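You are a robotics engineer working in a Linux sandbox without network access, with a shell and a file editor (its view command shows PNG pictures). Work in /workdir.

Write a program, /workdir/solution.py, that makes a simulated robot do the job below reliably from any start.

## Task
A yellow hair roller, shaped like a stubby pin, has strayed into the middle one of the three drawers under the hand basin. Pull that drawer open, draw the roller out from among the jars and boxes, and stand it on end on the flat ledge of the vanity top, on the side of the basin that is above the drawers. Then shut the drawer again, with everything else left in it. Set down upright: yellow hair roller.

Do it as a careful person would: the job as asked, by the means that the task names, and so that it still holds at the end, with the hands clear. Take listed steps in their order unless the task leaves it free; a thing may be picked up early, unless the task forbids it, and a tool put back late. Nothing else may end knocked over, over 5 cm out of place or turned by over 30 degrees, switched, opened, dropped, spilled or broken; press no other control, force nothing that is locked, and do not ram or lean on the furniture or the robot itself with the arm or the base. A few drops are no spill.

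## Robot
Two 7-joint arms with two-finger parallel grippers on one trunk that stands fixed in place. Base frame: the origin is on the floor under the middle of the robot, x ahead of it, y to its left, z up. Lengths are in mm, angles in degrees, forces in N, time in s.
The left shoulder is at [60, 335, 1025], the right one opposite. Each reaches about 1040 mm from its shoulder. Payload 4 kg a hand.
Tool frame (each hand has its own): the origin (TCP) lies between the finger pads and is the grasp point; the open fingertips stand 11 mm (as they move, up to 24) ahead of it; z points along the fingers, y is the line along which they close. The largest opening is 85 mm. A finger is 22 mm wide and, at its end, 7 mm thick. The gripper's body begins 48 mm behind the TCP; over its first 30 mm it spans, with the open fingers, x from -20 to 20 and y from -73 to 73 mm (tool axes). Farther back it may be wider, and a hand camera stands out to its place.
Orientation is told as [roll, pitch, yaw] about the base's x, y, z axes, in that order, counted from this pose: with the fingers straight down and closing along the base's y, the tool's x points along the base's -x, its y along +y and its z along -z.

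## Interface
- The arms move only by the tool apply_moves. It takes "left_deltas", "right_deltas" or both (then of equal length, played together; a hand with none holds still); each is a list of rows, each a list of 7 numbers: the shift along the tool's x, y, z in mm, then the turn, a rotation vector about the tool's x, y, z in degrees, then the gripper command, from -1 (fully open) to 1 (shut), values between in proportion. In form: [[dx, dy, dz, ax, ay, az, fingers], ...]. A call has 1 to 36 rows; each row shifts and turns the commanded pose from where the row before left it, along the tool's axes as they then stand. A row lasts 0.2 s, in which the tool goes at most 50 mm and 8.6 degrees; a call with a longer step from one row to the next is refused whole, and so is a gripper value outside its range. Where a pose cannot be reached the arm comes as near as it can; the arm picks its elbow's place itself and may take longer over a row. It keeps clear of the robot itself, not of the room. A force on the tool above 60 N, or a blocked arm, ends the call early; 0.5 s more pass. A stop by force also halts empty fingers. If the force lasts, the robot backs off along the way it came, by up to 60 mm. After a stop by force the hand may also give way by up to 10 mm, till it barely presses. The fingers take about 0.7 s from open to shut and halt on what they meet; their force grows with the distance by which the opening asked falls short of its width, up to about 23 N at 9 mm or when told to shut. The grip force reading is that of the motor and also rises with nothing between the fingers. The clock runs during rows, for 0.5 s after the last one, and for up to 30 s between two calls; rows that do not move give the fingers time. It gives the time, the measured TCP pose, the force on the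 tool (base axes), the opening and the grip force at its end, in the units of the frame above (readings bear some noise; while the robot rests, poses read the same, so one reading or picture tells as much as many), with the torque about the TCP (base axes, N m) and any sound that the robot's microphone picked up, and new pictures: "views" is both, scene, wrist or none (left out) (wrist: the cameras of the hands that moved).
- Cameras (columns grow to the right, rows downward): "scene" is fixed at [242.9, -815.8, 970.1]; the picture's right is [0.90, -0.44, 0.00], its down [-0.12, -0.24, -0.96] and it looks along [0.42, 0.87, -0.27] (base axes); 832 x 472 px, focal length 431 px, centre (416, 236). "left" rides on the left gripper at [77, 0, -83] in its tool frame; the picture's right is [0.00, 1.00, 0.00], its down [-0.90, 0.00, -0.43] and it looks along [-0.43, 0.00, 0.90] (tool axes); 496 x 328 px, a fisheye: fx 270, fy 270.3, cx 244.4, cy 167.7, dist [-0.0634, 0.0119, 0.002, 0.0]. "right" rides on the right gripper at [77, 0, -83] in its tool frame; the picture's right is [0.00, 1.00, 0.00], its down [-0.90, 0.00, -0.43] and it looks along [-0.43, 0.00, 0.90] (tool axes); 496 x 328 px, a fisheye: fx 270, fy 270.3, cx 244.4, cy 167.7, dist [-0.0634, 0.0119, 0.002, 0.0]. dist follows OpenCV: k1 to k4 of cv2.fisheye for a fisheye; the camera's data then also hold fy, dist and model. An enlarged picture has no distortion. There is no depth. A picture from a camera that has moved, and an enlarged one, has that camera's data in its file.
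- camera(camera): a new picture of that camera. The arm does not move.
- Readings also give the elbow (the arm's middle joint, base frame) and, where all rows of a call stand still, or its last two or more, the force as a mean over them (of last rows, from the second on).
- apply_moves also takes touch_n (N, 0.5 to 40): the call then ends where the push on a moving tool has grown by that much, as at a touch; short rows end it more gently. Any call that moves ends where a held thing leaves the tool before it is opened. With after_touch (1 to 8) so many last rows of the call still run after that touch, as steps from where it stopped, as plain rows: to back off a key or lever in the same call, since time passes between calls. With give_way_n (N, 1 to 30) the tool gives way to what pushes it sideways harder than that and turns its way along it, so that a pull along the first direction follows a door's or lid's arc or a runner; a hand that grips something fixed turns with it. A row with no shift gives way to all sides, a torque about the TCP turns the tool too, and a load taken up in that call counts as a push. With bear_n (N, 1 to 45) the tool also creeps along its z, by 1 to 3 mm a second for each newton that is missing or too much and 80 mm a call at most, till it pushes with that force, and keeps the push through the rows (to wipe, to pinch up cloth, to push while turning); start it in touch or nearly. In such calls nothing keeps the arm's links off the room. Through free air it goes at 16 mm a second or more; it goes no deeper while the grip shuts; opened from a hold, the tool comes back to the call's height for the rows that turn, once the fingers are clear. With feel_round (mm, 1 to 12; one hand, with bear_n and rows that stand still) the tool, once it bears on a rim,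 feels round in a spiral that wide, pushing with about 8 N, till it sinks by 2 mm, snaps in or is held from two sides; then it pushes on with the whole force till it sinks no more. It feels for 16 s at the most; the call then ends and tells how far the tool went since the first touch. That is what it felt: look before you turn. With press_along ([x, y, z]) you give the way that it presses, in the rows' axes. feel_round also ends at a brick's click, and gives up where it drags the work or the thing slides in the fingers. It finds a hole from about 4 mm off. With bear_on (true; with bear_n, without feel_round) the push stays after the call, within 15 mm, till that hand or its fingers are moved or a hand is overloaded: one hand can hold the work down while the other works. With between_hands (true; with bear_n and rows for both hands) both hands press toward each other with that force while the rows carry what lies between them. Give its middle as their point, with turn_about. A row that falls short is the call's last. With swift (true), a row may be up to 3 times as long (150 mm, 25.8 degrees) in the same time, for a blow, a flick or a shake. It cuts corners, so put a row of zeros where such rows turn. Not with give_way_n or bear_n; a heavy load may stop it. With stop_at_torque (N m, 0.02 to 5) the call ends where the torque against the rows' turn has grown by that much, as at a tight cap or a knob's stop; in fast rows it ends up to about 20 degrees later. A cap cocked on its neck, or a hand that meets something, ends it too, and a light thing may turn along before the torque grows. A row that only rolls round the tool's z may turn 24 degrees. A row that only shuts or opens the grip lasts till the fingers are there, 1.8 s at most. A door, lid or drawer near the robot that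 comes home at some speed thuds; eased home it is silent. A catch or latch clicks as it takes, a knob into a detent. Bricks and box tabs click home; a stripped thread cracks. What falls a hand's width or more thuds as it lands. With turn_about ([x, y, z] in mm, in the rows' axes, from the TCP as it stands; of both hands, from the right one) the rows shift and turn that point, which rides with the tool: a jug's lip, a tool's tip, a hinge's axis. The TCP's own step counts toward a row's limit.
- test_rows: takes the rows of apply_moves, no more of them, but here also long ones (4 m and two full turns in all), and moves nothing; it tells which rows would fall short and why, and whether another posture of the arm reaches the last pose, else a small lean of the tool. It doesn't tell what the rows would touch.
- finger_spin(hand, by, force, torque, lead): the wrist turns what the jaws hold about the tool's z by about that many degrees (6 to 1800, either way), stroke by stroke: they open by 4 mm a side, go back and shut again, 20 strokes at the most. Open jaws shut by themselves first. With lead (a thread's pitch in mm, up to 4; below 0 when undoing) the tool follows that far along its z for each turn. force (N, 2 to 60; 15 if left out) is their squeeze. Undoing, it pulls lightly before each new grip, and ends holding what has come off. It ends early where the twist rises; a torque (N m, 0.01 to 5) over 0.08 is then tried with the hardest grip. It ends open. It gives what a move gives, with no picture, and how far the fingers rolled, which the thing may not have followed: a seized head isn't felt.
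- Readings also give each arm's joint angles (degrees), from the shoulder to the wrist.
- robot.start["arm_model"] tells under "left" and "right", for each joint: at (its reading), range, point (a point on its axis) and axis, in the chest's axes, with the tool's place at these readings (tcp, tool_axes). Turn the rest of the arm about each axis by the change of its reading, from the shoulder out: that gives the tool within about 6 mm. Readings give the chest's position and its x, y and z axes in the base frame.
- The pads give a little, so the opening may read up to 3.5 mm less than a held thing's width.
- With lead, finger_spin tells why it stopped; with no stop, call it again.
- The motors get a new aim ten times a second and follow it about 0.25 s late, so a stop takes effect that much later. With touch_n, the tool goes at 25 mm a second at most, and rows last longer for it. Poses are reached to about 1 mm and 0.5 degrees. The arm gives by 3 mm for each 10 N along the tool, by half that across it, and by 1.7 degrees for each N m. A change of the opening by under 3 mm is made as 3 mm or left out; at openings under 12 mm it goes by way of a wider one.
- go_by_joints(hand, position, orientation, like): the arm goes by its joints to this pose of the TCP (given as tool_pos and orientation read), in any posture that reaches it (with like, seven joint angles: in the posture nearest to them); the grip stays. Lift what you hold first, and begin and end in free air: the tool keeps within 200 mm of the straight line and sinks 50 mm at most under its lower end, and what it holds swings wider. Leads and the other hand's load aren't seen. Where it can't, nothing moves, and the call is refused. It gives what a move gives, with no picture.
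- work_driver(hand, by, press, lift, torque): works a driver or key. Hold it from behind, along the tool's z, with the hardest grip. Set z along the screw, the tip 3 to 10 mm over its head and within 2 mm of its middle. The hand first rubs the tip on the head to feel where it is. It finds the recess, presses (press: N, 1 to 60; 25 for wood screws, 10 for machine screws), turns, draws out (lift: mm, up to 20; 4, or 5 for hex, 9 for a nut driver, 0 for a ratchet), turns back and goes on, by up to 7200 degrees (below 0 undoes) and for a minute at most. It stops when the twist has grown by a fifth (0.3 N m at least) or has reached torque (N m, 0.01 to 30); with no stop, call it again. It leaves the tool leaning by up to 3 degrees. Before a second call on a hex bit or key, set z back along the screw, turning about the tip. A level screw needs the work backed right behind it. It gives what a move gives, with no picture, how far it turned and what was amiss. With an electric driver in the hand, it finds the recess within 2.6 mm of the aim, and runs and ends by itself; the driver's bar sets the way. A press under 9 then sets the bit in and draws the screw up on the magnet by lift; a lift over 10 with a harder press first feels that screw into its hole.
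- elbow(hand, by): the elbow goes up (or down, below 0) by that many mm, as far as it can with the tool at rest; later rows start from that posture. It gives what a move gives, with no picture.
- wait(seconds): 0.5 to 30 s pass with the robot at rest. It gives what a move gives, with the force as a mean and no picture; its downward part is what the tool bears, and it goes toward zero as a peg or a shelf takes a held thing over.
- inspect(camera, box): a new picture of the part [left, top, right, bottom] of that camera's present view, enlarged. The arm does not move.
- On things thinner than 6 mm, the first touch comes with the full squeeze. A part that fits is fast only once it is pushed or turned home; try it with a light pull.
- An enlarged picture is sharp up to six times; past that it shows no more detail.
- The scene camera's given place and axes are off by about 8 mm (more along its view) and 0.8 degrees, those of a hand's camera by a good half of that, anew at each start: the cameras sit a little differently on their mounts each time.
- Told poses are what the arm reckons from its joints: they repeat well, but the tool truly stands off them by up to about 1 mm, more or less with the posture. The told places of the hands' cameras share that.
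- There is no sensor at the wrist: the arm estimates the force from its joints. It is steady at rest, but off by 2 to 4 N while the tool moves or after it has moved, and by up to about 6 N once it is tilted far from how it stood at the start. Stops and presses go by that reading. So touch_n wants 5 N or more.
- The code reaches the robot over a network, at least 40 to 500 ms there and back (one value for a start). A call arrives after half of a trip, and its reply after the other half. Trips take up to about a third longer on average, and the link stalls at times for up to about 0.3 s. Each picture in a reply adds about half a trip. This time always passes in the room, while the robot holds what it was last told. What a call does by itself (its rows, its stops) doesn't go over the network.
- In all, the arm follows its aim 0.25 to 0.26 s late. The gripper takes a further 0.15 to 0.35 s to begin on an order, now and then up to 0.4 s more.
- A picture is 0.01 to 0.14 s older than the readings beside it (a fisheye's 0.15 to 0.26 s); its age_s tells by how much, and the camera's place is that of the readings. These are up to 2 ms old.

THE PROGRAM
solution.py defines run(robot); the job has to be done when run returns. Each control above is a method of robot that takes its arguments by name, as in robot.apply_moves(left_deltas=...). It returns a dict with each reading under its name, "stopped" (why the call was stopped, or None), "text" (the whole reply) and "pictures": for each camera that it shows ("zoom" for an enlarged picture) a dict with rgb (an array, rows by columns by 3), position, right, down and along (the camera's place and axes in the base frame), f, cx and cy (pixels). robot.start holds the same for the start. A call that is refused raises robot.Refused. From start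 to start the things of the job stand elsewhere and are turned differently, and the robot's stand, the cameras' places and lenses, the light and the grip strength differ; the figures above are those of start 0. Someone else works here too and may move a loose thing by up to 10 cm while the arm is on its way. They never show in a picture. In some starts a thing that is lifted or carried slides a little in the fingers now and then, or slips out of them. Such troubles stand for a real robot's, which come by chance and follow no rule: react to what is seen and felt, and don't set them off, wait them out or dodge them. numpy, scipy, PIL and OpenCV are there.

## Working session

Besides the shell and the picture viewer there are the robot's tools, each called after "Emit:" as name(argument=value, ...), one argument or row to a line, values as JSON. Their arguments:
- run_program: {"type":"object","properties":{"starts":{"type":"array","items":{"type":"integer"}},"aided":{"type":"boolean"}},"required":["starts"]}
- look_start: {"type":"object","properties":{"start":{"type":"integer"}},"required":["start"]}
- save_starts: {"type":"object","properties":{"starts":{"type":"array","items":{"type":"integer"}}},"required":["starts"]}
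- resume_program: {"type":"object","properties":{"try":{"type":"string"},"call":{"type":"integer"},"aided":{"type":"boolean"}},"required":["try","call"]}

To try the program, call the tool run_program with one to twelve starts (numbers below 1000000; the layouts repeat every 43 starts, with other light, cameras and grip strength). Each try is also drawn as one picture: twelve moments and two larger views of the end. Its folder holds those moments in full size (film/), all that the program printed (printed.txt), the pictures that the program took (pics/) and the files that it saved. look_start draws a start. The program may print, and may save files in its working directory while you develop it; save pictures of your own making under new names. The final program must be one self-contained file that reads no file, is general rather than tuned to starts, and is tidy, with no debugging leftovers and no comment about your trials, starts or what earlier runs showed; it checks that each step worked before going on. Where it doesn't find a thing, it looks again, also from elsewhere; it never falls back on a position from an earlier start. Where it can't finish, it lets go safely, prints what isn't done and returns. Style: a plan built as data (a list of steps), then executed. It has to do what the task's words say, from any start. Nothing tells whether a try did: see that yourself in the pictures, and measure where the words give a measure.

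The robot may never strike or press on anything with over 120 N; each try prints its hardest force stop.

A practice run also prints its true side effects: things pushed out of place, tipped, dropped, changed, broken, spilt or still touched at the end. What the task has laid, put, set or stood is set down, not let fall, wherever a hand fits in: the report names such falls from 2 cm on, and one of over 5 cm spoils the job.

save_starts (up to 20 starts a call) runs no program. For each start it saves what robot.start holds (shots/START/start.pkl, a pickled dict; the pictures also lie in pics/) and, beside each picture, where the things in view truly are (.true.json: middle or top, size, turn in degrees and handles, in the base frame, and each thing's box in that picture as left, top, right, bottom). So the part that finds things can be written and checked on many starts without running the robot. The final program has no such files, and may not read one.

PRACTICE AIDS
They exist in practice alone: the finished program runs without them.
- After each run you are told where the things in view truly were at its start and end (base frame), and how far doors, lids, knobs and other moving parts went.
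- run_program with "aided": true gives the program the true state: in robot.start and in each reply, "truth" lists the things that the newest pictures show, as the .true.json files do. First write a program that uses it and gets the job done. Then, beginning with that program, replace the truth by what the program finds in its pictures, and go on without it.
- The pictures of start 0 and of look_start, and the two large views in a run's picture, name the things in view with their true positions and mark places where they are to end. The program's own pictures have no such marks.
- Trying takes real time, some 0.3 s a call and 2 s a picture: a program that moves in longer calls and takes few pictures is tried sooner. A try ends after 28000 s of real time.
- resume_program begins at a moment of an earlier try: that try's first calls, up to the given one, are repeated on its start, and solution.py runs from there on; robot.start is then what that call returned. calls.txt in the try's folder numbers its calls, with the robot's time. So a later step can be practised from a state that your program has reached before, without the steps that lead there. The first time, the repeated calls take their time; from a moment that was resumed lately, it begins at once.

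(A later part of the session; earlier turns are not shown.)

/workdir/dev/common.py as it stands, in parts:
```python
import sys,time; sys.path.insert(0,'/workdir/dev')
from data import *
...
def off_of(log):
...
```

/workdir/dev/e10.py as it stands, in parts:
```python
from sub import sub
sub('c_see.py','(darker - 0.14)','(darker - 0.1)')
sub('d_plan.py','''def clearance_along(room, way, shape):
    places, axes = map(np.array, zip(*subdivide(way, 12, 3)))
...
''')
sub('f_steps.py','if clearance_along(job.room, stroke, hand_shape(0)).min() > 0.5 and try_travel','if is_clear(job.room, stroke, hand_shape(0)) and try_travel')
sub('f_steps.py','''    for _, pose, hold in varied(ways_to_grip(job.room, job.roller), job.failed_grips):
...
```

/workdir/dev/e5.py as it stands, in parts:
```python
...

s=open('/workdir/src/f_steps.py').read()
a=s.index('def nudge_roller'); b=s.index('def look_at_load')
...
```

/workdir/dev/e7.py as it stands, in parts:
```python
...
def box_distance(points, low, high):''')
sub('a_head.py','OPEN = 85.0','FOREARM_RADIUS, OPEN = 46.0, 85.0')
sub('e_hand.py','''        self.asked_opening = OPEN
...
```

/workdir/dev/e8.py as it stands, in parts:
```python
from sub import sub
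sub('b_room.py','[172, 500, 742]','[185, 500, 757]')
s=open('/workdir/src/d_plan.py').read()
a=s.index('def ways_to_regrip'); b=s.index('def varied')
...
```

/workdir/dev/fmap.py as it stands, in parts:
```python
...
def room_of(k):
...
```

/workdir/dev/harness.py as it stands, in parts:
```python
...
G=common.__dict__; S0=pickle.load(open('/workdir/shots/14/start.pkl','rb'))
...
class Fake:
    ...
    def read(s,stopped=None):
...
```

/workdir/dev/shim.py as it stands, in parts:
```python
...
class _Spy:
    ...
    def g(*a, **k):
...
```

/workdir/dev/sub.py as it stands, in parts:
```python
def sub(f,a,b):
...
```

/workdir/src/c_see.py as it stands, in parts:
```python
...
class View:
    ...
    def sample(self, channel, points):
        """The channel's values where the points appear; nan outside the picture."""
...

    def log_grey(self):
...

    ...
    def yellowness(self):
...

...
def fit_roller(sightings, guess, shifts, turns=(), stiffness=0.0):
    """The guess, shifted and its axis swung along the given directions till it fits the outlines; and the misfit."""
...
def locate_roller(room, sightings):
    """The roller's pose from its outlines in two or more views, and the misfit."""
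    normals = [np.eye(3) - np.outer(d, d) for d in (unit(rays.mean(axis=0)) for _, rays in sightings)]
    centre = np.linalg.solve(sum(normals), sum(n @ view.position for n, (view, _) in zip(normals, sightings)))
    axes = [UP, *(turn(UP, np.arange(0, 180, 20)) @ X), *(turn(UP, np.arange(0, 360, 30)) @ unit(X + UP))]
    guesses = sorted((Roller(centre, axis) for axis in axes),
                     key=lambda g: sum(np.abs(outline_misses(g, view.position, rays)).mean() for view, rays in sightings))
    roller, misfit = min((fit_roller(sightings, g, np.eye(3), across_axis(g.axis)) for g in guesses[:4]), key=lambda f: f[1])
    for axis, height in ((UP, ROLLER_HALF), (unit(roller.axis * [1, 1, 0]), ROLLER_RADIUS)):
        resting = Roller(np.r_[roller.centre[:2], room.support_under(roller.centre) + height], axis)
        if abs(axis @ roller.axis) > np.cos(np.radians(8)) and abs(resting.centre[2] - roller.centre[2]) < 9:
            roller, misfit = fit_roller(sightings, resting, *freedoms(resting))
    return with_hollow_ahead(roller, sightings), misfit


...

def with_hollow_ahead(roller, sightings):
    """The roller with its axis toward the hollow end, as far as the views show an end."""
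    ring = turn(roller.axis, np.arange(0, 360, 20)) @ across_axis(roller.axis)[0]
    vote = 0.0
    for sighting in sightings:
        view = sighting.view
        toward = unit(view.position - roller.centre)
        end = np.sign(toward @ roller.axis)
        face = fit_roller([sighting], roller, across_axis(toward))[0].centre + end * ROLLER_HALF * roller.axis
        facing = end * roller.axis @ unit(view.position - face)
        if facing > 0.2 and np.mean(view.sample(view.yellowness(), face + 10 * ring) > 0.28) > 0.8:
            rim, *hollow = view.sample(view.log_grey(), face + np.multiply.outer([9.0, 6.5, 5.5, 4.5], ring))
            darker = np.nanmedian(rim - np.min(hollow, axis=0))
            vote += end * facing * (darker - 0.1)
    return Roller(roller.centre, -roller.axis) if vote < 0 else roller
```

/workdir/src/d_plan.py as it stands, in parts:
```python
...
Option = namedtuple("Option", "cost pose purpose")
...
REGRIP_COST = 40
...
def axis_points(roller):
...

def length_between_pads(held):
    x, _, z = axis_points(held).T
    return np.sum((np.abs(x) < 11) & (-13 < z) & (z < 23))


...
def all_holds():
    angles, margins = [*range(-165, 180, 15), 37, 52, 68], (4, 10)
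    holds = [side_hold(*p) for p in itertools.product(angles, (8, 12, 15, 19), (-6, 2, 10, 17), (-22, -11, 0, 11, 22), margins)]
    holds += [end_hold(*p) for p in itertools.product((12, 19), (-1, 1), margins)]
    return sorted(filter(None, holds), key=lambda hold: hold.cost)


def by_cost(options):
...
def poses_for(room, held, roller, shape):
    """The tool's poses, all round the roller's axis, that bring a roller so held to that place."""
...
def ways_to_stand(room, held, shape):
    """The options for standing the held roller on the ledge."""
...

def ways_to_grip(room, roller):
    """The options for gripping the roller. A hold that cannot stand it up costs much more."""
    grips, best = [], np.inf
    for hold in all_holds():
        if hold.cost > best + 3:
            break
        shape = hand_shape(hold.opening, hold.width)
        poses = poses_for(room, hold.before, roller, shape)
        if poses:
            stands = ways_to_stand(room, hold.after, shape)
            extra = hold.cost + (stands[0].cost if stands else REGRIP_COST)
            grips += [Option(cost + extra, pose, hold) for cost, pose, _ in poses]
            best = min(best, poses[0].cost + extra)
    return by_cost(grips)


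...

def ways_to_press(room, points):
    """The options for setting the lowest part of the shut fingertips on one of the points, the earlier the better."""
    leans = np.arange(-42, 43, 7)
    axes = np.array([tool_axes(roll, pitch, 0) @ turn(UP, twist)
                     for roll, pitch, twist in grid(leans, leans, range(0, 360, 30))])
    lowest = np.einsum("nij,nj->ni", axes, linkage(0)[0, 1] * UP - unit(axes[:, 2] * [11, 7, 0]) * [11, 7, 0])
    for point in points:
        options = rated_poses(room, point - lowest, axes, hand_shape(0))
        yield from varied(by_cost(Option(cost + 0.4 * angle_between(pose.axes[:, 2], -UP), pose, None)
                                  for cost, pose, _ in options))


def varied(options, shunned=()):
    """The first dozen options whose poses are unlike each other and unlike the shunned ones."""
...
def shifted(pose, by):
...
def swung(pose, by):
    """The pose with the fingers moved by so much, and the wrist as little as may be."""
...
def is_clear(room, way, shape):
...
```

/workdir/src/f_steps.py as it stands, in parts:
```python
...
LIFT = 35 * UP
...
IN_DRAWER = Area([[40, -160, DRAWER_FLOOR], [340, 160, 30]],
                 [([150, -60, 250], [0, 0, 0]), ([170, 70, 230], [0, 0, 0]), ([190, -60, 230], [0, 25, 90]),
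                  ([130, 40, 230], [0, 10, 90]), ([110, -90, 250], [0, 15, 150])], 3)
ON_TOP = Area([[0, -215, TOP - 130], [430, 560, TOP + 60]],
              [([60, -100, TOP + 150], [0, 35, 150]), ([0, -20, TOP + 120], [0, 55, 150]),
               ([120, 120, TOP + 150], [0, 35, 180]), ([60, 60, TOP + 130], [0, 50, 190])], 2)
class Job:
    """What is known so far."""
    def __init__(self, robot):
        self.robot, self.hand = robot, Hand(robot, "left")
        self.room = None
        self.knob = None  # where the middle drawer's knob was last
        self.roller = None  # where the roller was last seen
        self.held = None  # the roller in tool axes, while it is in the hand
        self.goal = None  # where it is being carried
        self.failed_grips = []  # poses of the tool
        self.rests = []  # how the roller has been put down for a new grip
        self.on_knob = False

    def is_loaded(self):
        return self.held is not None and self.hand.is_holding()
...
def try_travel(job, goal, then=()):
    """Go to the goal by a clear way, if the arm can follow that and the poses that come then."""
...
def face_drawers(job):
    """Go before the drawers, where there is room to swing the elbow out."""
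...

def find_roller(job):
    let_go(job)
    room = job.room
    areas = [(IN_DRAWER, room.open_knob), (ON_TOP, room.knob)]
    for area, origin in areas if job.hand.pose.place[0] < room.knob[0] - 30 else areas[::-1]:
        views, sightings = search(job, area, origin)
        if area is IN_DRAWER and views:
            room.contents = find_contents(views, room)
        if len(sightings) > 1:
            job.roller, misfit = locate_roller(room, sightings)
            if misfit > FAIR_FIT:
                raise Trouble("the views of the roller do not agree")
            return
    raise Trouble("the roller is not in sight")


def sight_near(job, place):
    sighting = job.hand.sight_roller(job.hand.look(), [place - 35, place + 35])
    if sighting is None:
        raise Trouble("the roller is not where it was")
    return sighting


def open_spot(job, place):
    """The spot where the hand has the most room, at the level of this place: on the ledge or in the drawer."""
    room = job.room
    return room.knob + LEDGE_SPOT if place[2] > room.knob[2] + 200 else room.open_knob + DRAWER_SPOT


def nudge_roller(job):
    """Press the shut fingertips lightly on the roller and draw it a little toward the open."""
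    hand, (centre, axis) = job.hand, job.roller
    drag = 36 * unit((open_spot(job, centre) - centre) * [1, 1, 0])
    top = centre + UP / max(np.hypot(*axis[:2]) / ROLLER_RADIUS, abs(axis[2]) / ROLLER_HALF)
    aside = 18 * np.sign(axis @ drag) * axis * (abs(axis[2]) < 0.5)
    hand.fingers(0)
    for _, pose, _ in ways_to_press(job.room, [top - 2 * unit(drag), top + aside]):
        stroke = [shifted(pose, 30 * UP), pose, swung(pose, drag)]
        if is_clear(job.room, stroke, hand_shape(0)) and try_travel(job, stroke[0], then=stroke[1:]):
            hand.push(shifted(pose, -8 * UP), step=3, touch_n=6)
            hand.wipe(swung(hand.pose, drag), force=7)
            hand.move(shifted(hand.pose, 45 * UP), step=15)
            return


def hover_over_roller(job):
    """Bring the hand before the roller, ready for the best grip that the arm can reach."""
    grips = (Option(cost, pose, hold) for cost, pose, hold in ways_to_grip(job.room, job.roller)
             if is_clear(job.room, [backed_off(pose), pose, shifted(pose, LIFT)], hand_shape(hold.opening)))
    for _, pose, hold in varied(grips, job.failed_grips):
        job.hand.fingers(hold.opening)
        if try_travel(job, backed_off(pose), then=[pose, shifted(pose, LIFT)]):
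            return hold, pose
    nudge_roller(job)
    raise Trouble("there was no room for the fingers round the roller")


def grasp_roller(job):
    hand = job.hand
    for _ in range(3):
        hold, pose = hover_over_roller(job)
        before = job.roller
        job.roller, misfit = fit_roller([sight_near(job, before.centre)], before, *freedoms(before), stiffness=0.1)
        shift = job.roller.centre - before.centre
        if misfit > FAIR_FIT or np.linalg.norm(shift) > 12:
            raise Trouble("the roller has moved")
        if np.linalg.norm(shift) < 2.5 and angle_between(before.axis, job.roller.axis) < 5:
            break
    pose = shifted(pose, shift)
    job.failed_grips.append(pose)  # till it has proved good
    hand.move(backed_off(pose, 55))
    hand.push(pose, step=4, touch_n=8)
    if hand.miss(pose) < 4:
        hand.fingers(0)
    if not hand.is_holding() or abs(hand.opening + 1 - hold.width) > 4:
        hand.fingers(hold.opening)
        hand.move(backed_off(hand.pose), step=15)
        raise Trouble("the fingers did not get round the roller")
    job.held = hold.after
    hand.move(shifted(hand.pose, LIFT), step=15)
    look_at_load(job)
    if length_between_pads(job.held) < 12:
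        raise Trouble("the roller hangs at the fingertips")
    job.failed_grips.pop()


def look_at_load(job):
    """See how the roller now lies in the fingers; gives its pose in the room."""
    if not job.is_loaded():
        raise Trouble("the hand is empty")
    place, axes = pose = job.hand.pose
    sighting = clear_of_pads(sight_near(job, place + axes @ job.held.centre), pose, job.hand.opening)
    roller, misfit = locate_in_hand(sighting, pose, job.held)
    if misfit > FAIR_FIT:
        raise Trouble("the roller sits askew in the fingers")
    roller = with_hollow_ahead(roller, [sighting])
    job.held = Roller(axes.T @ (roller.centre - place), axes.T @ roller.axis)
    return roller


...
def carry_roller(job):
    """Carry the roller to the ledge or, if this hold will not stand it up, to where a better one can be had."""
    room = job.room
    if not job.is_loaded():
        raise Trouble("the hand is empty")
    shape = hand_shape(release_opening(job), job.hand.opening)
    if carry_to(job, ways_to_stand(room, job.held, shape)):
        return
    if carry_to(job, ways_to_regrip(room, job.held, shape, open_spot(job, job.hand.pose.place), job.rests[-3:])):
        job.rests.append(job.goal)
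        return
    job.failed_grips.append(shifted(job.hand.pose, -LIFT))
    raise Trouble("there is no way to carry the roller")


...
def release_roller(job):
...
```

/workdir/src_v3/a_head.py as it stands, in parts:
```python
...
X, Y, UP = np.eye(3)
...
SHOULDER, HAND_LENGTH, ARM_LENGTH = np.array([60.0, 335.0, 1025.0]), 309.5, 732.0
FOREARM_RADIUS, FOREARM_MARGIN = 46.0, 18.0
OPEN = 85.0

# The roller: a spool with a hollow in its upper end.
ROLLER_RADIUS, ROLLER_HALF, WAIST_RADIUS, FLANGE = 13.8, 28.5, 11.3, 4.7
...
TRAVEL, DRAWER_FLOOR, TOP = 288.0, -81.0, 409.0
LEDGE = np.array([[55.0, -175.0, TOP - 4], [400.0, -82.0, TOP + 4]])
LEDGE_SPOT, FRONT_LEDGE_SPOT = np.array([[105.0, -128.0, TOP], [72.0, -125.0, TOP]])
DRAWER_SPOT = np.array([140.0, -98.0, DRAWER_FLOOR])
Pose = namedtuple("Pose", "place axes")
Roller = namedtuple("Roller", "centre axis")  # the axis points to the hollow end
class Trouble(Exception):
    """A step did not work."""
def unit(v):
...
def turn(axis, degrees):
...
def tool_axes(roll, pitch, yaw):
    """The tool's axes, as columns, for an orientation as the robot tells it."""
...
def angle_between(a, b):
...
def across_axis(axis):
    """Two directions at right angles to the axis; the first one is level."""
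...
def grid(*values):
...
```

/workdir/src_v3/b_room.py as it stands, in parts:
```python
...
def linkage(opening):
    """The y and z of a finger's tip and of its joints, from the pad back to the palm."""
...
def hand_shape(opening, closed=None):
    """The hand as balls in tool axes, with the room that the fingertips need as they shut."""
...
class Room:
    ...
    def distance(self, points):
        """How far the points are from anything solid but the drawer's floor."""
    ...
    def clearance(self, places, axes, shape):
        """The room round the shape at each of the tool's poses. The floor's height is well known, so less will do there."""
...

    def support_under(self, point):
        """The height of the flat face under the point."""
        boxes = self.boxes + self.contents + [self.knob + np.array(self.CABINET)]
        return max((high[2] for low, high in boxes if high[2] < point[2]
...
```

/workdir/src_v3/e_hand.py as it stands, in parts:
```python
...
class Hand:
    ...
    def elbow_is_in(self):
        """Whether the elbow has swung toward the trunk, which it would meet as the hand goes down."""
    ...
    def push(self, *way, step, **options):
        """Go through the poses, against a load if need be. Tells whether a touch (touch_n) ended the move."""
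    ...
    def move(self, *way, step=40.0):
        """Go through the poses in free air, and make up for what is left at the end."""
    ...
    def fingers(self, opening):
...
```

```bash
cd /workdir/dev; cat t11.py | cut -c1-200; cat data.py | cut -c1-200; head -c 600 ../runs/025_start20/calls.txt; sed -n 28,45p ../runs/025_start20/calls.txt | cut -c1-100
```

```text
from t10 import *
def darker(roller,sighting,refit):
    view=sighting.view; ring = turn(roller.axis, np.arange(0, 360, 20)) @ across_axis(roller.axis)[0]
    toward = unit(view.position - roller.centre); end = np.sign(toward @ roller.axis)
    face = (fit_roller([sighting], roller, across_axis(toward))[0] if refit else roller).centre + end * ROLLER_HALF * roller.axis
    facing = end * roller.axis @ unit(view.position - face)
    rim, *hollow = view.sample(view.log_grey(), face + np.multiply.outer([9.0, 6.5, 5.5, 4.5], ring))
    g=np.linspace(-16,16,80); a=across_axis(roller.axis); pts=face+g[:,None,None]*a[0]+g[None,:,None]*a[1]
    im=np.stack([np.nan_to_num(view.sample(view.rgb[...,c],pts)) for c in range(3)],-1)
    return facing,np.nanmedian(rim - np.min(hollow, axis=0)),np.mean(view.sample(view.yellowness(), face + 10 * ring) > 0.28),im
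items=[]
for run in sys.argv[1:]:
    zs=sorted(glob.glob(f'/workdir/runs/{run}/pics/*zoom.png')); L=open(f'/workdir/runs/{run}/notes.txt').read()
    off=np.array(eval(re.search(r'look_at_knob \(array\(\[.*?\]\), array\(\[(.*?)\]\)',L).group(1)))
    rollers=[Roller(np.array(c.split(),float),unit(np.array(a.split(),float))) for c,a in re.findall(r"(?:locate_roller|look_at_load) \('c\[(.*?)\] a\[(.*?)\]",L)]
    for z in zs:
        d=load_pic(z); base=[f for f in sorted(glob.glob(f'/workdir/runs/{run}/pics/*left.json')) if os.path.basename(f)<os.path.basename(z)][-1]
        b=json.load(open(base)); R=np.array([b['right'],b['down'],b['along']]).T@np.array([[0,1,0],[-0.9026,0,-0.4305],[-0.4305,0,0.9026]])
        v=View(d,R@off)
        try: s=sight(v)
        except Exception: continue
        e=[np.median(np.abs(outline_misses(r,v.position,s.rays))) for r in rollers]
        if min(e)>2.5: continue
        r=rollers[int(np.argmin(e))]
        inhand=np.linalg.norm(v.position-r.centre)<155
        if inhand:
            tcp=np.array(b['position'])-R@[77,0,-83]; s=clear_of_pads(s,Pose(tcp,R),27)
        r2,m=fit_roller([s],r,across_axis(unit(v.position-r.centre)))
        if m>0.45: continue
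        f,dk,yl,im=darker(r,s,True)
        if f>0.2 and yl>0.8: items.append((dk,f,inhand,im))
items.sort(key=lambda t:t[0]); print(len(items)); print(np.round([i[0] for i in items],2).tolist())
sel=[i for i in items if 0.0<i[0]<0.32]; sel=sel[::max(1,len(sel)//56+1)] if len(sel)>56 else sel
ims=[]
for dk,f,ih,im in sel:
    im=np.clip(im*(200/max(np.percentile(im[...,0],90),1)),0,255).astype(np.uint8).copy(); cv2.putText(im,'%.2f %.1f%s'%(dk,f,'h'*int(ih)),(1,10),0,0.35,(255,0,0),1); ims.append(im)
ims+=[ims[0]*0]*(-len(ims)%14)
Image.fromarray(np.vstack([np.hstack(ims[i:i+14]) for i in range(0,len(ims),14)])).save('out.png')
import pickle, json, glob, numpy as np
from PIL import Image
def load_pic(path):
    d = json.load(open(path.replace('.png', '.json'))); d['rgb'] = np.array(Image.open(path).convert('RGB')); return d
def log_of(run): return dict(pickle.load(open(f'/workdir/runs/{run}/log.pkl', 'rb')))
def truth(r, name): 
    t = [t for t in r['truth'] if name in t['name']]
    return t[0] if t else None
1 2.2 s apply_moves
2 8.5 s go_by_joints
3 8.7 s camera
4 11.1 s apply_moves
5 11.2 s camera
6 11.7 s camera
7 11.9 s inspect
8 13.8 s apply_moves
9 14.0 s camera
10 14.3 s inspect
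11 15.9 s apply_moves
12 17.3 s apply_moves
13 19.3 s apply_moves
14 23.8 s apply_moves
15 26.1 s apply_moves
16 27.6 s apply_moves
17 29.1 s apply_moves
18 30.4 s apply_moves
19 30.6 s camera
20 30.9 s inspect
21 32.5 s apply_moves
22 32.7 s test_rows
23 35.4 s apply_moves
24 35.6 s camera
25 35.9 s inspect
26 36.2 s test_rows
27 37.8 s apply_moves
28 37.9 s camera
29 38.2 s inspect
30 38.5 s test_rows
31 42.6 s ap28 37.9 s camera
29 38.2 s inspect
30 38.5 s test_rows
31 42.6 s apply_moves
32 42.8 s camera
33 43.1 s inspect
34 47.7 s apply_moves
35 47.9 s test_rows
36 50.1 s apply_moves
37 50.3 s camera
38 50.5 s inspect
39 51.5 s apply_moves
40 55.0 s apply_moves
41 57.0 s apply_moves
42 58.2 s apply_moves
43 58.4 s camera
44 58.6 s inspect
45 59.0 s test_rows
```

```bash
cd /workdir/dev; cat > t13.py <<'EOF'
import t10; from t10 import *
src=open('t11.py').read().split('items.sort')[0]
exec(src)
for ih in (0,1):
  for lo,hi in ((0.2,0.3),(0.3,0.4),(0.4,0.5),(0.5,0.65),(0.65,0.85),(0.85,1.1)):
    v=sorted(round(float(i[0]),2) for i in items if i[2]==ih and lo<=i[1]<hi)
    print(ih,lo,hi,len(v),v if len(v)<40 else v[:20]+['..']+v[20::len(v)//10])
EOF
python3 -W ignore t13.py 025_start6 025_start17 025_start20 023_start6 023_start11 023_start15 023_start17 022_start1 022_start2 022_start3 018_start19 018_start22 018_start14 018_start16 2>&1 | tail -14 | cut -c1-330
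```

```text
0 0.2 0.3 34 [-0.01, 0.0, 0.0, -0.0, 0.0, 0.01, 0.01, 0.01, 0.02, 0.02, 0.02, 0.03, 0.03, 0.18, 0.2, 0.22, 0.23, 0.24, 0.26, 0.28, 0.3, 0.36, 0.38, 0.42, 0.43, 0.44, 0.45, 0.45, 0.46, 0.48, 0.48, 0.49, 0.54, 0.62]
0 0.3 0.4 39 [-0.01, 0.0, -0.0, -0.0, 0.0, 0.01, 0.01, 0.01, 0.01, 0.01, 0.01, 0.02, 0.02, 0.02, 0.02, 0.02, 0.02, 0.02, 0.03, 0.11, 0.19, 0.21, 0.32, 0.32, 0.39, 0.4, 0.4, 0.43, 0.47, 0.48, 0.53, 0.54, 0.57, 0.62, 0.64, 0.67, 0.72, 0.84, 0.86]
0 0.4 0.5 12 [-0.02, -0.01, 0.01, 0.01, 0.02, 0.02, 0.02, 0.02, 0.02, 0.04, 0.05, 0.92]
0 0.5 0.65 14 [0.16, 0.18, 0.22, 0.28, 0.33, 0.42, 0.49, 0.5, 0.51, 0.68, 0.69, 0.7, 0.78, 0.87]
0 0.65 0.85 13 [0.22, 0.26, 0.67, 0.82, 0.87, 0.87, 0.94, 0.94, 0.95, 0.95, 0.96, 0.96, 0.98]
0 0.85 1.1 92 [0.53, 0.57, 0.57, 0.57, 0.58, 0.59, 0.61, 0.61, 0.62, 0.63, 0.63, 0.63, 0.64, 0.65, 0.65, 0.66, 0.67, 0.67, 0.68, 0.69, '..', 0.7, 0.73, 0.8, 0.82, 0.9, 0.94, 1.0, 1.05]
1 0.2 0.3 10 [-0.04, 0.01, 0.01, 0.01, 0.02, 0.09, 0.12, 0.3, 0.33, 0.75]
1 0.3 0.4 10 [0.1, 0.38, 0.38, 0.54, 0.65, 0.66, 0.82, 0.86, 0.89, 0.93]
1 0.4 0.5 8 [-0.01, 0.0, 0.04, 0.63, 0.67, 0.69, 0.79, 1.03]
1 0.5 0.65 15 [-0.02, -0.01, 0.02, 0.59, 0.62, 0.63, 0.64, 0.67, 0.7, 0.76, 0.87, 0.89, 0.89, 0.93, 0.93]
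1 0.65 0.85 23 [0.0, 0.01, 0.04, 0.41, 0.48, 0.52, 0.52, 0.68, 0.69, 0.7, 0.7, 0.71, 0.75, 0.78, 0.78, 0.81, 0.84, 0.85, 0.87, 0.87, 0.88, 0.92, 1.01]
1 0.85 1.1 26 [0.54, 0.56, 0.57, 0.58, 0.59, 0.63, 0.63, 0.64, 0.65, 0.65, 0.66, 0.66, 0.68, 0.68, 0.7, 0.7, 0.74, 0.75, 0.76, 0.82, 0.85, 0.89, 0.93, 0.99, 1.0, 1.2]
```

```bash
cd /workdir; cp -r src src_v4; cd dev; cat > e11.py <<'EOF'
from sub import sub
sub('a_head.py','OPEN = 85.0\n','OPEN, CAMERA = 85.0, np.array([77.0, 0.0, -83.0])\n')
sub('a_head.py','[[105.0, -128.0, TOP], [72.0, -125.0, TOP]]','[[105.0, -120.0, TOP], [72.0, -120.0, TOP]]')
s=open('/workdir/src/c_see.py').read()
a=s.index('def with_hollow_ahead')
s=s[:a]+'''def hollow_vote(roller, sighting):
    """Above 0 if the view shows that the axis points to the hollow end, below 0 if away from it; 0 if it shows no end."""
    view = sighting.view
    toward = unit(view.position - roller.centre)
    end = np.sign(toward @ roller.axis)
    face = fit_roller([sighting], roller, across_axis(toward))[0].centre + end * ROLLER_HALF * roller.axis
    facing = end * roller.axis @ unit(view.position - face)
    ring = turn(roller.axis, np.arange(0, 360, 20)) @ across_axis(roller.axis)[0]
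    if facing < 0.2 or np.mean(view.sample(view.yellowness(), face + 10 * ring) > 0.28) < 0.8:
        return 0.0
    rim, *hollow = view.sample(view.log_grey(), face + np.multiply.outer([9.0, 6.5, 5.5, 4.5], ring))
    return end * facing * (np.nanmedian(rim - np.min(hollow, axis=0)) - 0.09)


'''
open('/workdir/src/c_see.py','w').write(s)
sub('c_see.py','return with_hollow_ahead(roller, sightings), misfit','return roller, misfit')
sub('f_steps.py','''    roller = with_hollow_ahead(roller, [sighting])
''','')
sub('f_steps.py','''                raise Trouble("the views of the roller do not agree")
            return
''','''                raise Trouble("the views of the roller do not agree")
            if (sum(hollow_vote(job.roller, sighting) for sighting in sightings) or look_at_end(job)) < 0:
                job.roller = Roller(job.roller.centre, -job.roller.axis)
            return
''')
s=open('/workdir/src/f_steps.py').read()
a=s.index('def sight_near'); b=s.index('def open_spot'); near=s[a:b]; s=s[:a]+s[b:]
s=s.replace('def find_roller(job):',near+'''def look_at_end(job):
    """The vote on the hollow end from a view that is chosen to show an end; 0 if there is none."""
    for _, pose, _ in varied(ways_to_view(job.room, job.roller)):
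        if try_travel(job, pose):
            return hollow_vote(job.roller, sight_near(job, job.roller.centre))
    return 0.0


def find_roller(job):''')
a=s.index('def nudge_roller'); b=s.index('def hover_over_roller')
s=s[:a]+'''def nudge_roller(job):
    """Press the shut fingertips lightly on the roller, at another point each time, and draw it toward the open."""
    hand = job.hand
    drag = 36 * unit((open_spot(job, job.roller.centre) - job.roller.centre) * [1, 1, 0])
    hand.fingers(0)
    for _, pose, _ in ways_to_press(job.room, np.roll(points_on_top(job.roller, drag), -job.nudges, axis=0)):
        stroke = [shifted(pose, 30 * UP), pose, swung(pose, drag)]
        if is_clear(job.room, stroke, hand_shape(0)) and try_travel(job, stroke[0], then=stroke[1:]):
            job.nudges += 1
            hand.push(shifted(pose, -8 * UP), step=3, touch_n=6)
            hand.wipe(swung(hand.pose, drag), force=7)
            hand.move(shifted(hand.pose, 45 * UP), step=15)
            return


'''+s[b:]
open('/workdir/src/f_steps.py','w').write(s)
sub('f_steps.py','''        self.on_knob = False

    def is''','''        self.nudges = 0
        self.on_knob = False

    def is''')
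sub('f_steps.py','if length_between_pads(job.held) < 12:','if length_between_pads(job.held, beyond=5) < 12:')
sub('d_plan.py','''def length_between_pads(held):
    x, _, z = axis_points(held).T
    return np.sum((np.abs(x) < 11) & (-13 < z) & (z < 23))
''','''def length_between_pads(held, beyond=0):
    x, _, z = axis_points(held).T
    return np.sum((np.abs(x) < 11) & (-13 < z) & (z < 23 + beyond))
''')
sub('d_plan.py','(-6, 2, 10, 17)','(-16, -6, 2, 10, 17)')
sub('d_plan.py','''def ways_to_press(room, points):''','''def ways_to_view(room, roller):
    """The options for looking at either end of the roller from close by."""
    centre = np.array([15.0, 0.0, 110.0])
    toward = unit(CAMERA - centre)
    axes = turn(toward, np.arange(0, 360, 45)) @ turn(Y, 58) @ toward
    options = (option for axis in (*axes, *-axes) for option in poses_for(room, Roller(centre, axis), roller, hand_shape(OPEN)))
    return by_cost(o for o in options if room.distance(np.linspace(roller.centre, o.pose.place + o.pose.axes @ CAMERA, 20)[2:]).min() > 20)


def points_on_top(roller, toward):
    """Points on the roller's upper side, from its middle to the end that lies that way."""
    centre, axis = roller
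    if abs(axis[2]) > 0.97:
        return [centre + ROLLER_HALF * UP]
    ridge = centre + ROLLER_RADIUS * unit(UP - axis[2] * axis) - 2 * unit(toward)
    return [ridge + np.copysign(along, axis @ toward) * axis for along in (0, 11, 21)]


def ways_to_press(room, points):''')
EOF
python3 e11.py; cat > harness2.py <<'EOF'
"""Offline: hard resting states (walls, corners, leaning, carton tops, ledge)."""
from harness import *
def rim(r):
    ring=turn(r.axis,np.arange(0,360,22.5))@across_axis(r.axis)[0]
    return np.vstack([r.centre+s*r.axis+rad*ring for s,rad in ((-28.5,13.8),(-24,13.8),(24,13.8),(28.5,13.8),(-12,11.3),(0,11.3),(12,11.3))])
def slide(room,r,d):
    for _ in range(200):
        n=Roller(r.centre+d,r.axis)
        if room.distance(rim(n)).min()<0.5: return r
        r=n
    return None
def state(kind,room,rg):
    while True:
        yaw=rg.uniform(0,360); d=turn(UP,yaw)@X; o=room.open_knob
        p=o+[np.clip(rg.normal(130,40),80,250),rg.uniform(-115,-85),-81]
        if kind=='lean':
            t=np.radians(rg.uniform(28,70)); r=Roller(p+(28.5*np.cos(t)+13.8*np.sin(t))*UP,np.cos(t)*UP+np.sin(t)*d)
            r=slide(room,r,d)
            if r is None or r.centre[0]>o[0]+270 or room.distance(rim(r)[:32]).min()<4: continue
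            if rg.random()<0.3: r=Roller(r.centre,-r.axis)
        elif kind=='wall':
            r=slide(room,Roller(p+13.8*UP,d),turn(UP,rg.choice([90,180,270]))@X)
        elif kind=='corner':
            r=Roller(p+13.8*UP,d); e=rg.choice([-1,1])
            r=slide(room,r,e*Y); r=r and slide(room,r,-X)
        elif kind=='leancorner':
            yaw=rg.uniform(185,265); d=turn(UP,yaw)@X
            t=np.radians(rg.uniform(28,70)); r=Roller(p+(28.5*np.cos(t)+13.8*np.sin(t))*UP,np.cos(t)*UP+np.sin(t)*d)
            r=slide(room,r,-Y); r=r and slide(room,r,-X)
        elif kind=='up':
            r=Roller(p+28.5*UP,UP*rg.choice([1,1,-1])); r=slide(room,r,turn(UP,rg.choice([90,180,225,270]))@X)
        elif kind=='carton':
            r=Roller(o+[rg.choice([91,164,236])+rg.uniform(-15,15),rg.uniform(-35,20),-41+13.8],d)
        elif kind=='ledge':
            r=Roller(room.knob+[rg.uniform(35,190),rg.uniform(-180,-50),409+13.8],d)
        elif kind=='inverted':
            r=Roller(room.knob+[rg.uniform(60,130),rg.uniform(-140,-100),409+28.5],-UP)
        elif kind=='basin':
            r=Roller(room.knob+[210+rg.uniform(-20,20),160+rg.uniform(-25,25),409-122+18],d)
        if r is not None and room.distance(rim(r)).min()>-1.5: return r
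KS=[(698,107),(648,57),(748,57),(698,57),(648,7),(698,7),(648,107)]
def one2(a):
    kind,seed=a; rg=np.random.default_rng(seed); k=KS[seed%7]; room=room_of(k); r=state(kind,room,rg)
    robot=Fake(room); job=Job(robot); job.room=room; job.roller=r; hand=job.hand; log=''; t=time.time()
    top=r.centre[2]>600
    head='%s %d %s %s %s '%(kind,seed,k,(r.centre-(room.knob if top else room.open_knob))[:2].astype(int),(r.axis*100).astype(int))
    def look(job):
        p,A=job.hand.pose; return Roller(p+A@job.held.centre,A@job.held.axis)
    G['look_at_load']=look
    def wipe(g,force):
        c,ax=job.roller; d=(g.place-hand.pose.place)*[0.4,0.4,0]
        if abs(ax[2])>0.05:
            n=unit(ax*[1,1,0]) if abs(ax[2])<0.97 else unit(d)
            c=np.r_[c[:2],room.support_under(c)+13.8]; ax=n
        for _ in range(40):
            if room.distance(rim(Roller(c,ax))).min()>-1: break
            c=c+unit(d)
        job.roller=Roller(c+d,ax); hand.move(g)
    hand.wipe=wipe
    for n in range(12):
        try:
            robot.hold=0
            area,origin=(ON_TOP,room.knob) if job.roller.centre[2]>600 else (IN_DRAWER,room.open_knob)
            for place,o in area.looks[:area.views_wanted]:
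                if hand.elbow_is_in(): face_drawers(job)
                try_travel(job,Pose(origin+place,tool_axes(*o))); hand.fingers(OPEN)
            if n==0 and abs(r.axis[2])<0.1:
                log+=' v' if any(try_travel(job,o.pose) for o in varied(ways_to_view(room,r))) else ' NOVIEW'
            before=job.roller; robot.hold=0
            hold,pose=hover_over_roller(job)
            hand.move(pose); job.held=hold.after; robot.hold=hold.width; hand.fingers(0); hand.move(shifted(pose,LIFT))
            log+=' g%d'%angle_between(hold.after.axis,-UP)+('e' if hold.width>40 else '')
            carry_roller(job); hand.move(shifted(hand.pose,-LIFT)); job.roller=job.goal
            done=job.goal.centre[2]>700 and job.goal.axis[2]>0.9
            log+='>%s'%('UP' if done else 'st')
            release_roller(job)
            if done: log+=' OK'; break
        except Trouble as e:
            job.held=None; s=str(e)
            log+=(' n' if job.roller is not before else ' STUCK') if 'no room' in s else ' ['+s[:22]+']'
            if 'STUCK' in log: break
    return head+log+' | clear %d cpu %d'%(robot.minclear,time.time()-t)
if __name__=='__main__':
    with Pool(2) as p:
        for l in p.imap(one2,[(k,s) for k in sys.argv[1].split(',') for s in eval(sys.argv[2])]): print(l,flush=True)
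EOF
export OMP_NUM_THREADS=1 OPENBLAS_NUM_THREADS=1; timeout 560 python3 -W ignore harness2.py lean,leancorner,corner "range(14)" 2>&1 | cut -c1-170
```

```text
lean 0 (698, 107) [ 112 -128] [-31 -36  87]  g51>UP OK | clear 80 cpu 4
lean 1 (648, 57) [  80 -116] [-92  -6  37]  g89>UP OK | clear 51 cpu 3
lean 2 (748, 57) [107 -66] [-3 52 84]  g14>st g37>UP OK | clear 75 cpu 6
lean 3 (698, 57) [110 -73] [-68 -40 -60]  g135 [there is no way to car] g135 [there is no way to car] g150 [there is no way to car] n g89>UP OK | clear 42 cpu 12
lean 4 (648, 7) [ 248 -132] [ 48 -18  85]  n n g119 [there is no way to car] g105>st g89>UP OK | clear 43 cpu 11
lean 5 (698, 7) [  88 -123] [-21  60 -76]  n g68>st g68>UP OK | clear 65 cpu 8
lean 6 (648, 107) [  80 -133] [-67 -16  72]  n n n g105>st g89>UP OK | clear 32 cpu 17
lean 7 (698, 107) [ 107 -126] [-42 -43  79]  g59>UP OK | clear 80 cpu 3
lean 8 (648, 57) [ 73 -92] [-40  77  48]  g59>UP OK | clear 27 cpu 3
lean 9 (748, 57) [ 163 -122] [ 59 -63  49]  g89>UP OK | clear 83 cpu 2
lean 10 (698, 57) [ 253 -133] [ 54 -15  82]  n n n g119 [there is no way to car] n g105>st g89>UP OK | clear 51 cpu 12
lean 11 (648, 7) [214 -65] [-33 -35 -87]  g165 [there is no way to car] g165 [there is no way to car] g165 [there is no way to car] g135 [there is no way to car] g135 [th
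lean 12 (698, 7) [171 -67] [ 0 58 81]  g37>UP OK | clear 101 cpu 3
lean 13 (648, 107) [ 110 -125] [-41  47 -77]  g119>st g105>UP OK | clear 24 cpu 9
leancorner 0 (698, 107) [  80 -134] [-87  -9  46]  n n n n g90e>st g75>UP OK | clear 60 cpu 18
leancorner 1 (648, 57) [  65 -122] [-10 -64  75]  n n g119>st g105>UP OK | clear 35 cpu 11
leancorner 2 (748, 57) [  80 -132] [-78 -17  59]  n n n n g90e>st g105>UP OK | clear 77 cpu 13
leancorner 3 (698, 57) [  71 -126] [-32 -41  84]  n g105>st g105>UP OK | clear 54 cpu 9
leancorner 4 (648, 7) [  80 -132] [-78 -15  59]  n n n n g90e>st g75>UP OK | clear 61 cpu 17
leancorner 5 (698, 7) [  74 -130] [-44 -23  86]  n g105>st g105>UP OK | clear 23 cpu 8
leancorner 6 (648, 107) [  80 -123] [-76 -53  35]  g89>st g89>UP OK | clear 44 cpu 11
leancorner 7 (698, 107) [  76 -130] [-59 -25  75]  n g105>st g105>UP OK | clear 52 cpu 11
leancorner 8 (648, 57) [  71 -119] [-33 -83  42]  n g119 [there is no way to car] g119 [there is no way to car] g105>st g105>UP OK | clear 45 cpu 13
leancorner 9 (748, 57) [  70 -119] [-32 -78  52]  STUCK | clear 102 cpu 2
leancorner 10 (698, 57) [  78 -131] [-72 -22  64]  n n g105>st g105>UP OK | clear 62 cpu 10
leancorner 11 (648, 7) [  76 -134] [-55  -7  82]  n n n n g90e>st g75>UP OK | clear 60 cpu 17
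leancorner 12 (698, 7) [  77 -131] [-63 -22  73]  n n g89>st g89>UP OK | clear 75 cpu 10
leancorner 13 (648, 107) [  74 -130] [-46 -22  85]  n g105>st g105>UP OK | clear 18 cpu 13
corner 0 (698, 107) [  77 -120] [-65 -75   0]  v g119 [there is no way to car] g119 [there is no way to car] n g105>st g105>UP OK | clear 29 cpu 12
corner 1 (648, 57) [ 78 -66] [-99  -7   0]  v n n g89>UP OK | clear 46 cpu 6
corner 2 (748, 57) [  65 -121] [-7 99  0]  v STUCK | clear 67 cpu 1
corner 3 (698, 57) [ 80 -90] [85 51  0]  v g75>UP OK | clear 51 cpu 2
corner 4 (648, 7) [ 81 -73] [ 93 -35   0]  v n g89>UP OK | clear 50 cpu 3
corner 5 (698, 7) [ 72 -82] [ 33 -94   0]  NOVIEW n n n g105>UP OK | clear 23 cpu 6
corner 6 (648, 107) [ 80 -70] [-97 -23   0]  v n g105>st g89>UP OK | clear 40 cpu 11
corner 7 (698, 107) [ 78 -80] [-70 -70   0]  v n g105>st g89>UP OK | clear 35 cpu 11
corner 8 (648, 57) [ 74 -82] [-46  88   0]  NOVIEW n g89>st g89>UP OK | clear 29 cpu 10
corner 9 (748, 57) [136 -77] [ 68 -72   0]  NOVIEW g105>UP OK | clear 99 cpu 2
corner 10 (698, 57) [ 79 -72] [ 96 -27   0]  v n g89>UP OK | clear 52 cpu 3
corner 11 (648, 7) [ 78 -80] [69 72  0]  v n g75>UP OK | clear 39 cpu 4
corner 12 (698, 7) [  62 -122] [ 0 99  0]  v STUCK | clear 61 cpu 2
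corner 13 (648, 107) [ 78 -81] [ 66 -75   0]  v n g89>UP OK | clear 35 cpu 4
```

```bash
cd /workdir/dev; cat > e12.py <<'EOF'
from sub import sub
s=open('/workdir/src/d_plan.py').read()
a=s.index('def ways_to_grip'); b=s.index('def ways_to_press')
s=s[:a]+'''def rests_near(room, place):
    """The roller lying this way or that, or standing, at the open spot that is on the level of the place."""
    spot = room.open_spot(place)
    lying = [Roller(spot + ROLLER_RADIUS * UP, axis) for axis in turn(UP, np.arange(0, 360, 30)) @ X]
    return lying + [Roller(spot + ROLLER_HALF * UP, UP)]


def ways_to_grip(room, roller):
    """The options for gripping the roller. A hold that can only put it down for a new grip costs much more."""
    grips, best, rests = [], np.inf, rests_near(room, roller.centre)
    for hold in all_holds():
        if hold.cost > best + 3:
            break
        shape = hand_shape(hold.opening, hold.width)
        poses = poses_for(room, hold.before, roller, shape)
        stands = poses and ways_to_stand(room, hold.after, shape)
        if stands or (poses and any(poses_for(room, hold.after, rest, shape) for rest in rests)):
            extra = hold.cost + (stands[0].cost if stands else REGRIP_COST)
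            grips += [Option(cost + extra, pose, hold) for cost, pose, _ in poses]
            best = min(best, poses[0].cost + extra)
    return by_cost(grips)


def ways_to_regrip(room, held, shape, place, tried):
    """The options for resting the held roller in a way not yet tried, rated by the grip then to be had."""
    options = []
    for rest in rests_near(room, place):
        poses = poses_for(room, held, rest, shape)
        if poses and all(angle_between(rest.axis, other.axis) > 10 for other in tried):
            for grip in ways_to_grip(room, rest)[:1]:
                options += [option._replace(cost=option.cost / 2 + grip.cost) for option in poses]
    return by_cost(options)


def ways_to_view(room, roller):
    """The options for looking at either end of the roller from close by."""
    centre = np.array([15.0, 0.0, 110.0])
    toward, options = unit(CAMERA - centre), []
    for end, slant, spin in grid((1, -1), (52, 64), range(0, 360, 45)):
        seen = Roller(centre, end * turn(toward, spin) @ turn(Y, slant) @ toward)
        for option in poses_for(room, seen, roller, hand_shape(OPEN)):
            sight_line = np.linspace(roller.centre + end * ROLLER_HALF * roller.axis, option.pose.place + option.pose.axes @ CAMERA)
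            if room.distance(sight_line[4:]).min() > 6:
                options.append(option)
    return by_cost(options)


def points_on_top(roller, toward):
    """Points on the roller's upper side, from its middle to the end that lies that way."""
    centre, axis = roller
    if abs(axis[2]) > 0.97:
        return [centre + ROLLER_HALF * UP + ahead * unit(toward) for ahead in (0, 8)]
    ridge = centre + ROLLER_RADIUS * unit(UP - axis[2] * axis)
    return [ridge + np.copysign(along, axis @ toward) * axis + ahead * unit(toward) for ahead, along in grid((-2, 7), (0, 11, 22))]


'''+s[b:]
open('/workdir/src/d_plan.py','w').write(s)
s=open('/workdir/src/f_steps.py').read()
a=s.index('def open_spot'); b=s.index('def nudge_roller'); s=s[:a]+s[b:]
s=s.replace('open_spot(job, job.roller.centre)','job.room.open_spot(job.roller.centre)').replace('open_spot(job, job.hand.pose.place)','job.hand.pose.place')
open('/workdir/src/f_steps.py','w').write(s)
sub('b_room.py','''    def support_under''','''    def open_spot(self, place):
        """The spot where the hand has the most room, at the level of this place: on the ledge or in the drawer."""
        return self.knob + LEDGE_SPOT if place[2] > self.knob[2] + 200 else self.open_knob + DRAWER_SPOT

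    def support_under''')
sub('f_steps.py','''    for _, pose, _ in varied(ways_to_view(job.room, job.roller)):
        if try_travel(job, pose):
            return hollow_vote(job.roller, sight_near(job, job.roller.centre))
    return 0.0
''','''    views = (pose for _, pose, _ in varied(ways_to_view(job.room, job.roller)) if try_travel(job, pose))
    votes = (hollow_vote(job.roller, sight_near(job, job.roller.centre)) for _ in itertools.islice(views, 3))
    return next(filter(None, votes), 0.0)
''')
EOF
python3 e12.py; export OMP_NUM_THREADS=1 OPENBLAS_NUM_THREADS=1; timeout 570 python3 -W ignore harness2.py lean,leancorner,corner,up "range(14)" 2>&1 | cut -c1-170 | sed 's/ | clear/|/; s/>UP OK/>OK/; s/  */ /g'
```

```text
lean 0 (698, 107) [ 112 -128] [-31 -36 87] g51>OK| 80 cpu 4
lean 1 (648, 57) [ 80 -116] [-92 -6 37] g89>OK| 51 cpu 3
lean 2 (748, 57) [107 -66] [-3 52 84] g14>st g37>OK| 75 cpu 6
lean 3 (698, 57) [110 -73] [-68 -40 -60] n g89>OK| 50 cpu 4
lean 4 (648, 7) [ 248 -132] [ 48 -18 85] n n g105>st g89>OK| 43 cpu 12
lean 5 (698, 7) [ 88 -123] [-21 60 -76] n g68>st g68>OK| 65 cpu 9
lean 6 (648, 107) [ 80 -133] [-67 -16 72] n n n g105>st g89>OK| 32 cpu 20
lean 7 (698, 107) [ 107 -126] [-42 -43 79] g59>OK| 80 cpu 3
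lean 8 (648, 57) [ 73 -92] [-40 77 48] g59>OK| 27 cpu 3
lean 9 (748, 57) [ 163 -122] [ 59 -63 49] g89>OK| 83 cpu 2
lean 10 (698, 57) [ 253 -133] [ 54 -15 82] n n n n g105>st g89>OK| 51 cpu 13
lean 11 (648, 7) [214 -65] [-33 -35 -87] n g75>OK| 68 cpu 4
lean 12 (698, 7) [171 -67] [ 0 58 81] g37>OK| 101 cpu 3
lean 13 (648, 107) [ 110 -125] [-41 47 -77] g119>st g105>OK| 24 cpu 11
leancorner 0 (698, 107) [ 80 -134] [-87 -9 46] n n n n g90e>st g75>OK| 60 cpu 18
leancorner 1 (648, 57) [ 65 -122] [-10 -64 75] n n g119>st g105>OK| 35 cpu 11
leancorner 2 (748, 57) [ 80 -132] [-78 -17 59] n n n n g90e>st g105>OK| 77 cpu 12
leancorner 3 (698, 57) [ 71 -126] [-32 -41 84] n g105>st g105>OK| 54 cpu 9
leancorner 4 (648, 7) [ 80 -132] [-78 -15 59] n n n n g90e>st g75>OK| 61 cpu 16
leancorner 5 (698, 7) [ 74 -130] [-44 -23 86] n g105>st g105>OK| 23 cpu 7
leancorner 6 (648, 107) [ 80 -123] [-76 -53 35] g89>st g89>OK| 44 cpu 14
leancorner 7 (698, 107) [ 76 -130] [-59 -25 75] n g105>st g105>OK| 52 cpu 12
leancorner 8 (648, 57) [ 71 -119] [-33 -83 42] n g105>st g105>OK| 46 cpu 12
leancorner 9 (748, 57) [ 70 -119] [-32 -78 52] n n n g105>st g105>OK| 76 cpu 11
leancorner 10 (698, 57) [ 78 -131] [-72 -22 64] n n g105>st g105>OK| 62 cpu 11
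leancorner 11 (648, 7) [ 76 -134] [-55 -7 82] n n n n g90e>st g75>OK| 60 cpu 17
leancorner 12 (698, 7) [ 77 -131] [-63 -22 73] n n g89>st g89>OK| 75 cpu 11
leancorner 13 (648, 107) [ 74 -130] [-46 -22 85] n g105>st g105>OK| 18 cpu 15
corner 0 (698, 107) [ 77 -120] [-65 -75 0] v g119>st g105>OK| 35 cpu 7
corner 1 (648, 57) [ 78 -66] [-99 -7 0] v n n g89>OK| 49 cpu 6
corner 2 (748, 57) [ 65 -121] [-7 99 0] v STUCK| 63 cpu 1
corner 3 (698, 57) [ 80 -90] [85 51 0] v g75>OK| 51 cpu 1
corner 4 (648, 7) [ 81 -73] [ 93 -35 0] v n g89>OK| 51 cpu 3
corner 5 (698, 7) [ 72 -82] [ 33 -94 0] NOVIEW n n n g105>OK| 23 cpu 6
corner 6 (648, 107) [ 80 -70] [-97 -23 0] v n g105>st g89>OK| 38 cpu 15
corner 7 (698, 107) [ 78 -80] [-70 -70 0] v n g105>st g89>OK| 47 cpu 14
corner 8 (648, 57) [ 74 -82] [-46 88 0] v n g89>st g89>OK| 27 cpu 9
corner 9 (748, 57) [136 -77] [ 68 -72 0] NOVIEW g105>OK| 99 cpu 1
corner 10 (698, 57) [ 79 -72] [ 96 -27 0] v n g89>OK| 52 cpu 3
corner 11 (648, 7) [ 78 -80] [69 72 0] v n g75>OK| 51 cpu 3
corner 12 (698, 7) [ 62 -122] [ 0 99 0] v STUCK| 57 cpu 1
corner 13 (648, 107) [ 78 -81] [ 66 -75 0] v n g89>OK| 46 cpu 3
up 0 (698, 107) [124 -63] [ 0 0 100] g37>OK| 85 cpu 3
up 1 (648, 57) [ 162 -137] [ 0 0 -100] n g75>OK| 81 cpu 4
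up 2 (748, 57) [109 -64] [ 0 0 100] g29>OK| 49 cpu 2
up 3 (698, 57) [ 62 -108] [ 0 0 -100] n n n n g90e>st g90e>st g89>OK| 52 cpu 18
up 4 (648, 7) [123 -64] [ 0 0 -100] n g105>OK| 24 cpu 5
up 5 (698, 7) [ 63 -99] [ 0 0 100] n n n n g90e>st g89>OK| 61 cpu 12
up 6 (648, 107) [ 63 -103] [ 0 0 100] n n n n g90e>st g75>OK| 30 cpu 19
up 7 (698, 107) [141 -64] [ 0 0 -100] n g89>OK| 71 cpu 5
up 8 (648, 57) [ 80 -137] [ 0 0 100] n g75>OK| 37 cpu 5
up 9 (748, 57) [ 139 -136] [ 0 0 -100] n g75>OK| 94 cpu 3
up 10 (698, 57) [100 -65] [ 0 0 100] g37>OK| 38 cpu 2
up 11 (648, 7) [184 -64] [ 0 0 -100] n g89>OK| 82 cpu 4
up 12 (698, 7) [171 -64] [ 0 0 100] g37>OK| 70 cpu 2
up 13 (648, 107) [ 63 -90] [ 0 0 -100] n g89>OK| 42 cpu 4
```

```bash
cd /workdir/dev; cat > t14.py <<'EOF'
from harness2 import *
for k,c,a in (((748,57),(65,-121),(-7,99,0)),((698,7),(62,-122),(0,99,0))):
    room=room_of(k); r=Roller(room.open_knob+[*c,-81+13.8],unit(a))
    drag=36*unit((room.open_spot(r.centre)-r.centre)*[1,1,0])
    leans = np.arange(-42, 43, 3.5)
    axes = np.array([tool_axes(roll, pitch, 0) @ turn(UP, twist) for roll, pitch, twist in grid(leans, leans, range(0, 360, 30))])
    lowest = np.einsum("nij,nj->ni", axes, linkage(0)[0, 1] * UP - unit(axes[:, 2] * [11, 7, 0]) * [11, 7, 0])
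    for p in points_on_top(r,drag):
        pl=p-lowest; cl=room.clearance(pl,axes,hand_shape(0)); ok=cl>1
        st=np.linalg.norm(pl-HAND_LENGTH*axes[...,2]-SHOULDER,axis=1); st2=np.linalg.norm(pl-HAND_LENGTH*axes[...,2]-SHOULDER*[1,-1,1],axis=1)
        i=np.argmin(np.where(ok,st,1e4))
        opts=list(ways_to_press(room,[p]))
        print(k,(p-room.open_knob).round(),ok.sum(),st[i].round(),axes[i,:,2]*100,'right',st2[ok].min().round() if ok.any() else '',len(opts),[bool(is_clear(room,[shifted(o.pose,30*UP),o.pose,swung(o.pose,drag)],hand_shape(0))) for o in opts])
EOF
python3 -W ignore t14.py
```

```text
(748, 57) [  63. -122.  -53.] 8 792.0 [-40.9 -62.3 -66.7] right 881.0 0 []
(748, 57) [  62. -111.  -53.] 5 791.0 [-42.8 -57.4 -69.8] right 896.0 0 []
(748, 57) [  62. -100.  -53.] 2 820.0 [-51.  -57.4 -64.1] right 929.0 0 []
(748, 57) [  72. -119.  -53.] 85 763.0 [-33.5 -35.8 -87.2] right 809.0 0 []
(748, 57) [  71. -108.  -53.] 102 762.0 [-35.4 -52.2 -77.6] right 807.0 0 []
(748, 57) [ 70. -97. -53.] 110 760.0 [-34.  -57.4 -74.5] right 787.0 0 []
(698, 7) [  60. -123.  -53.] 3 802.0 [-51.  -57.4 -64.1] right 858.0 0 []
(698, 7) [  60. -112.  -53.] 2 799.0 [-51.  -57.4 -64.1] right 863.0 0 []
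(698, 7) [  60. -101.  -53.] 2 795.0 [-51.  -57.4 -64.1] right 869.0 0 []
(698, 7) [  69. -120.  -53.] 67 746.0 [-35.4 -52.2 -77.6] right 764.0 0 []
(698, 7) [  69. -109.  -53.] 76 742.0 [-35.4 -52.2 -77.6] right 753.0 0 []
(698, 7) [ 69. -98. -53.] 82 738.0 [-35.4 -52.2 -77.6] right 757.0 0 []
```

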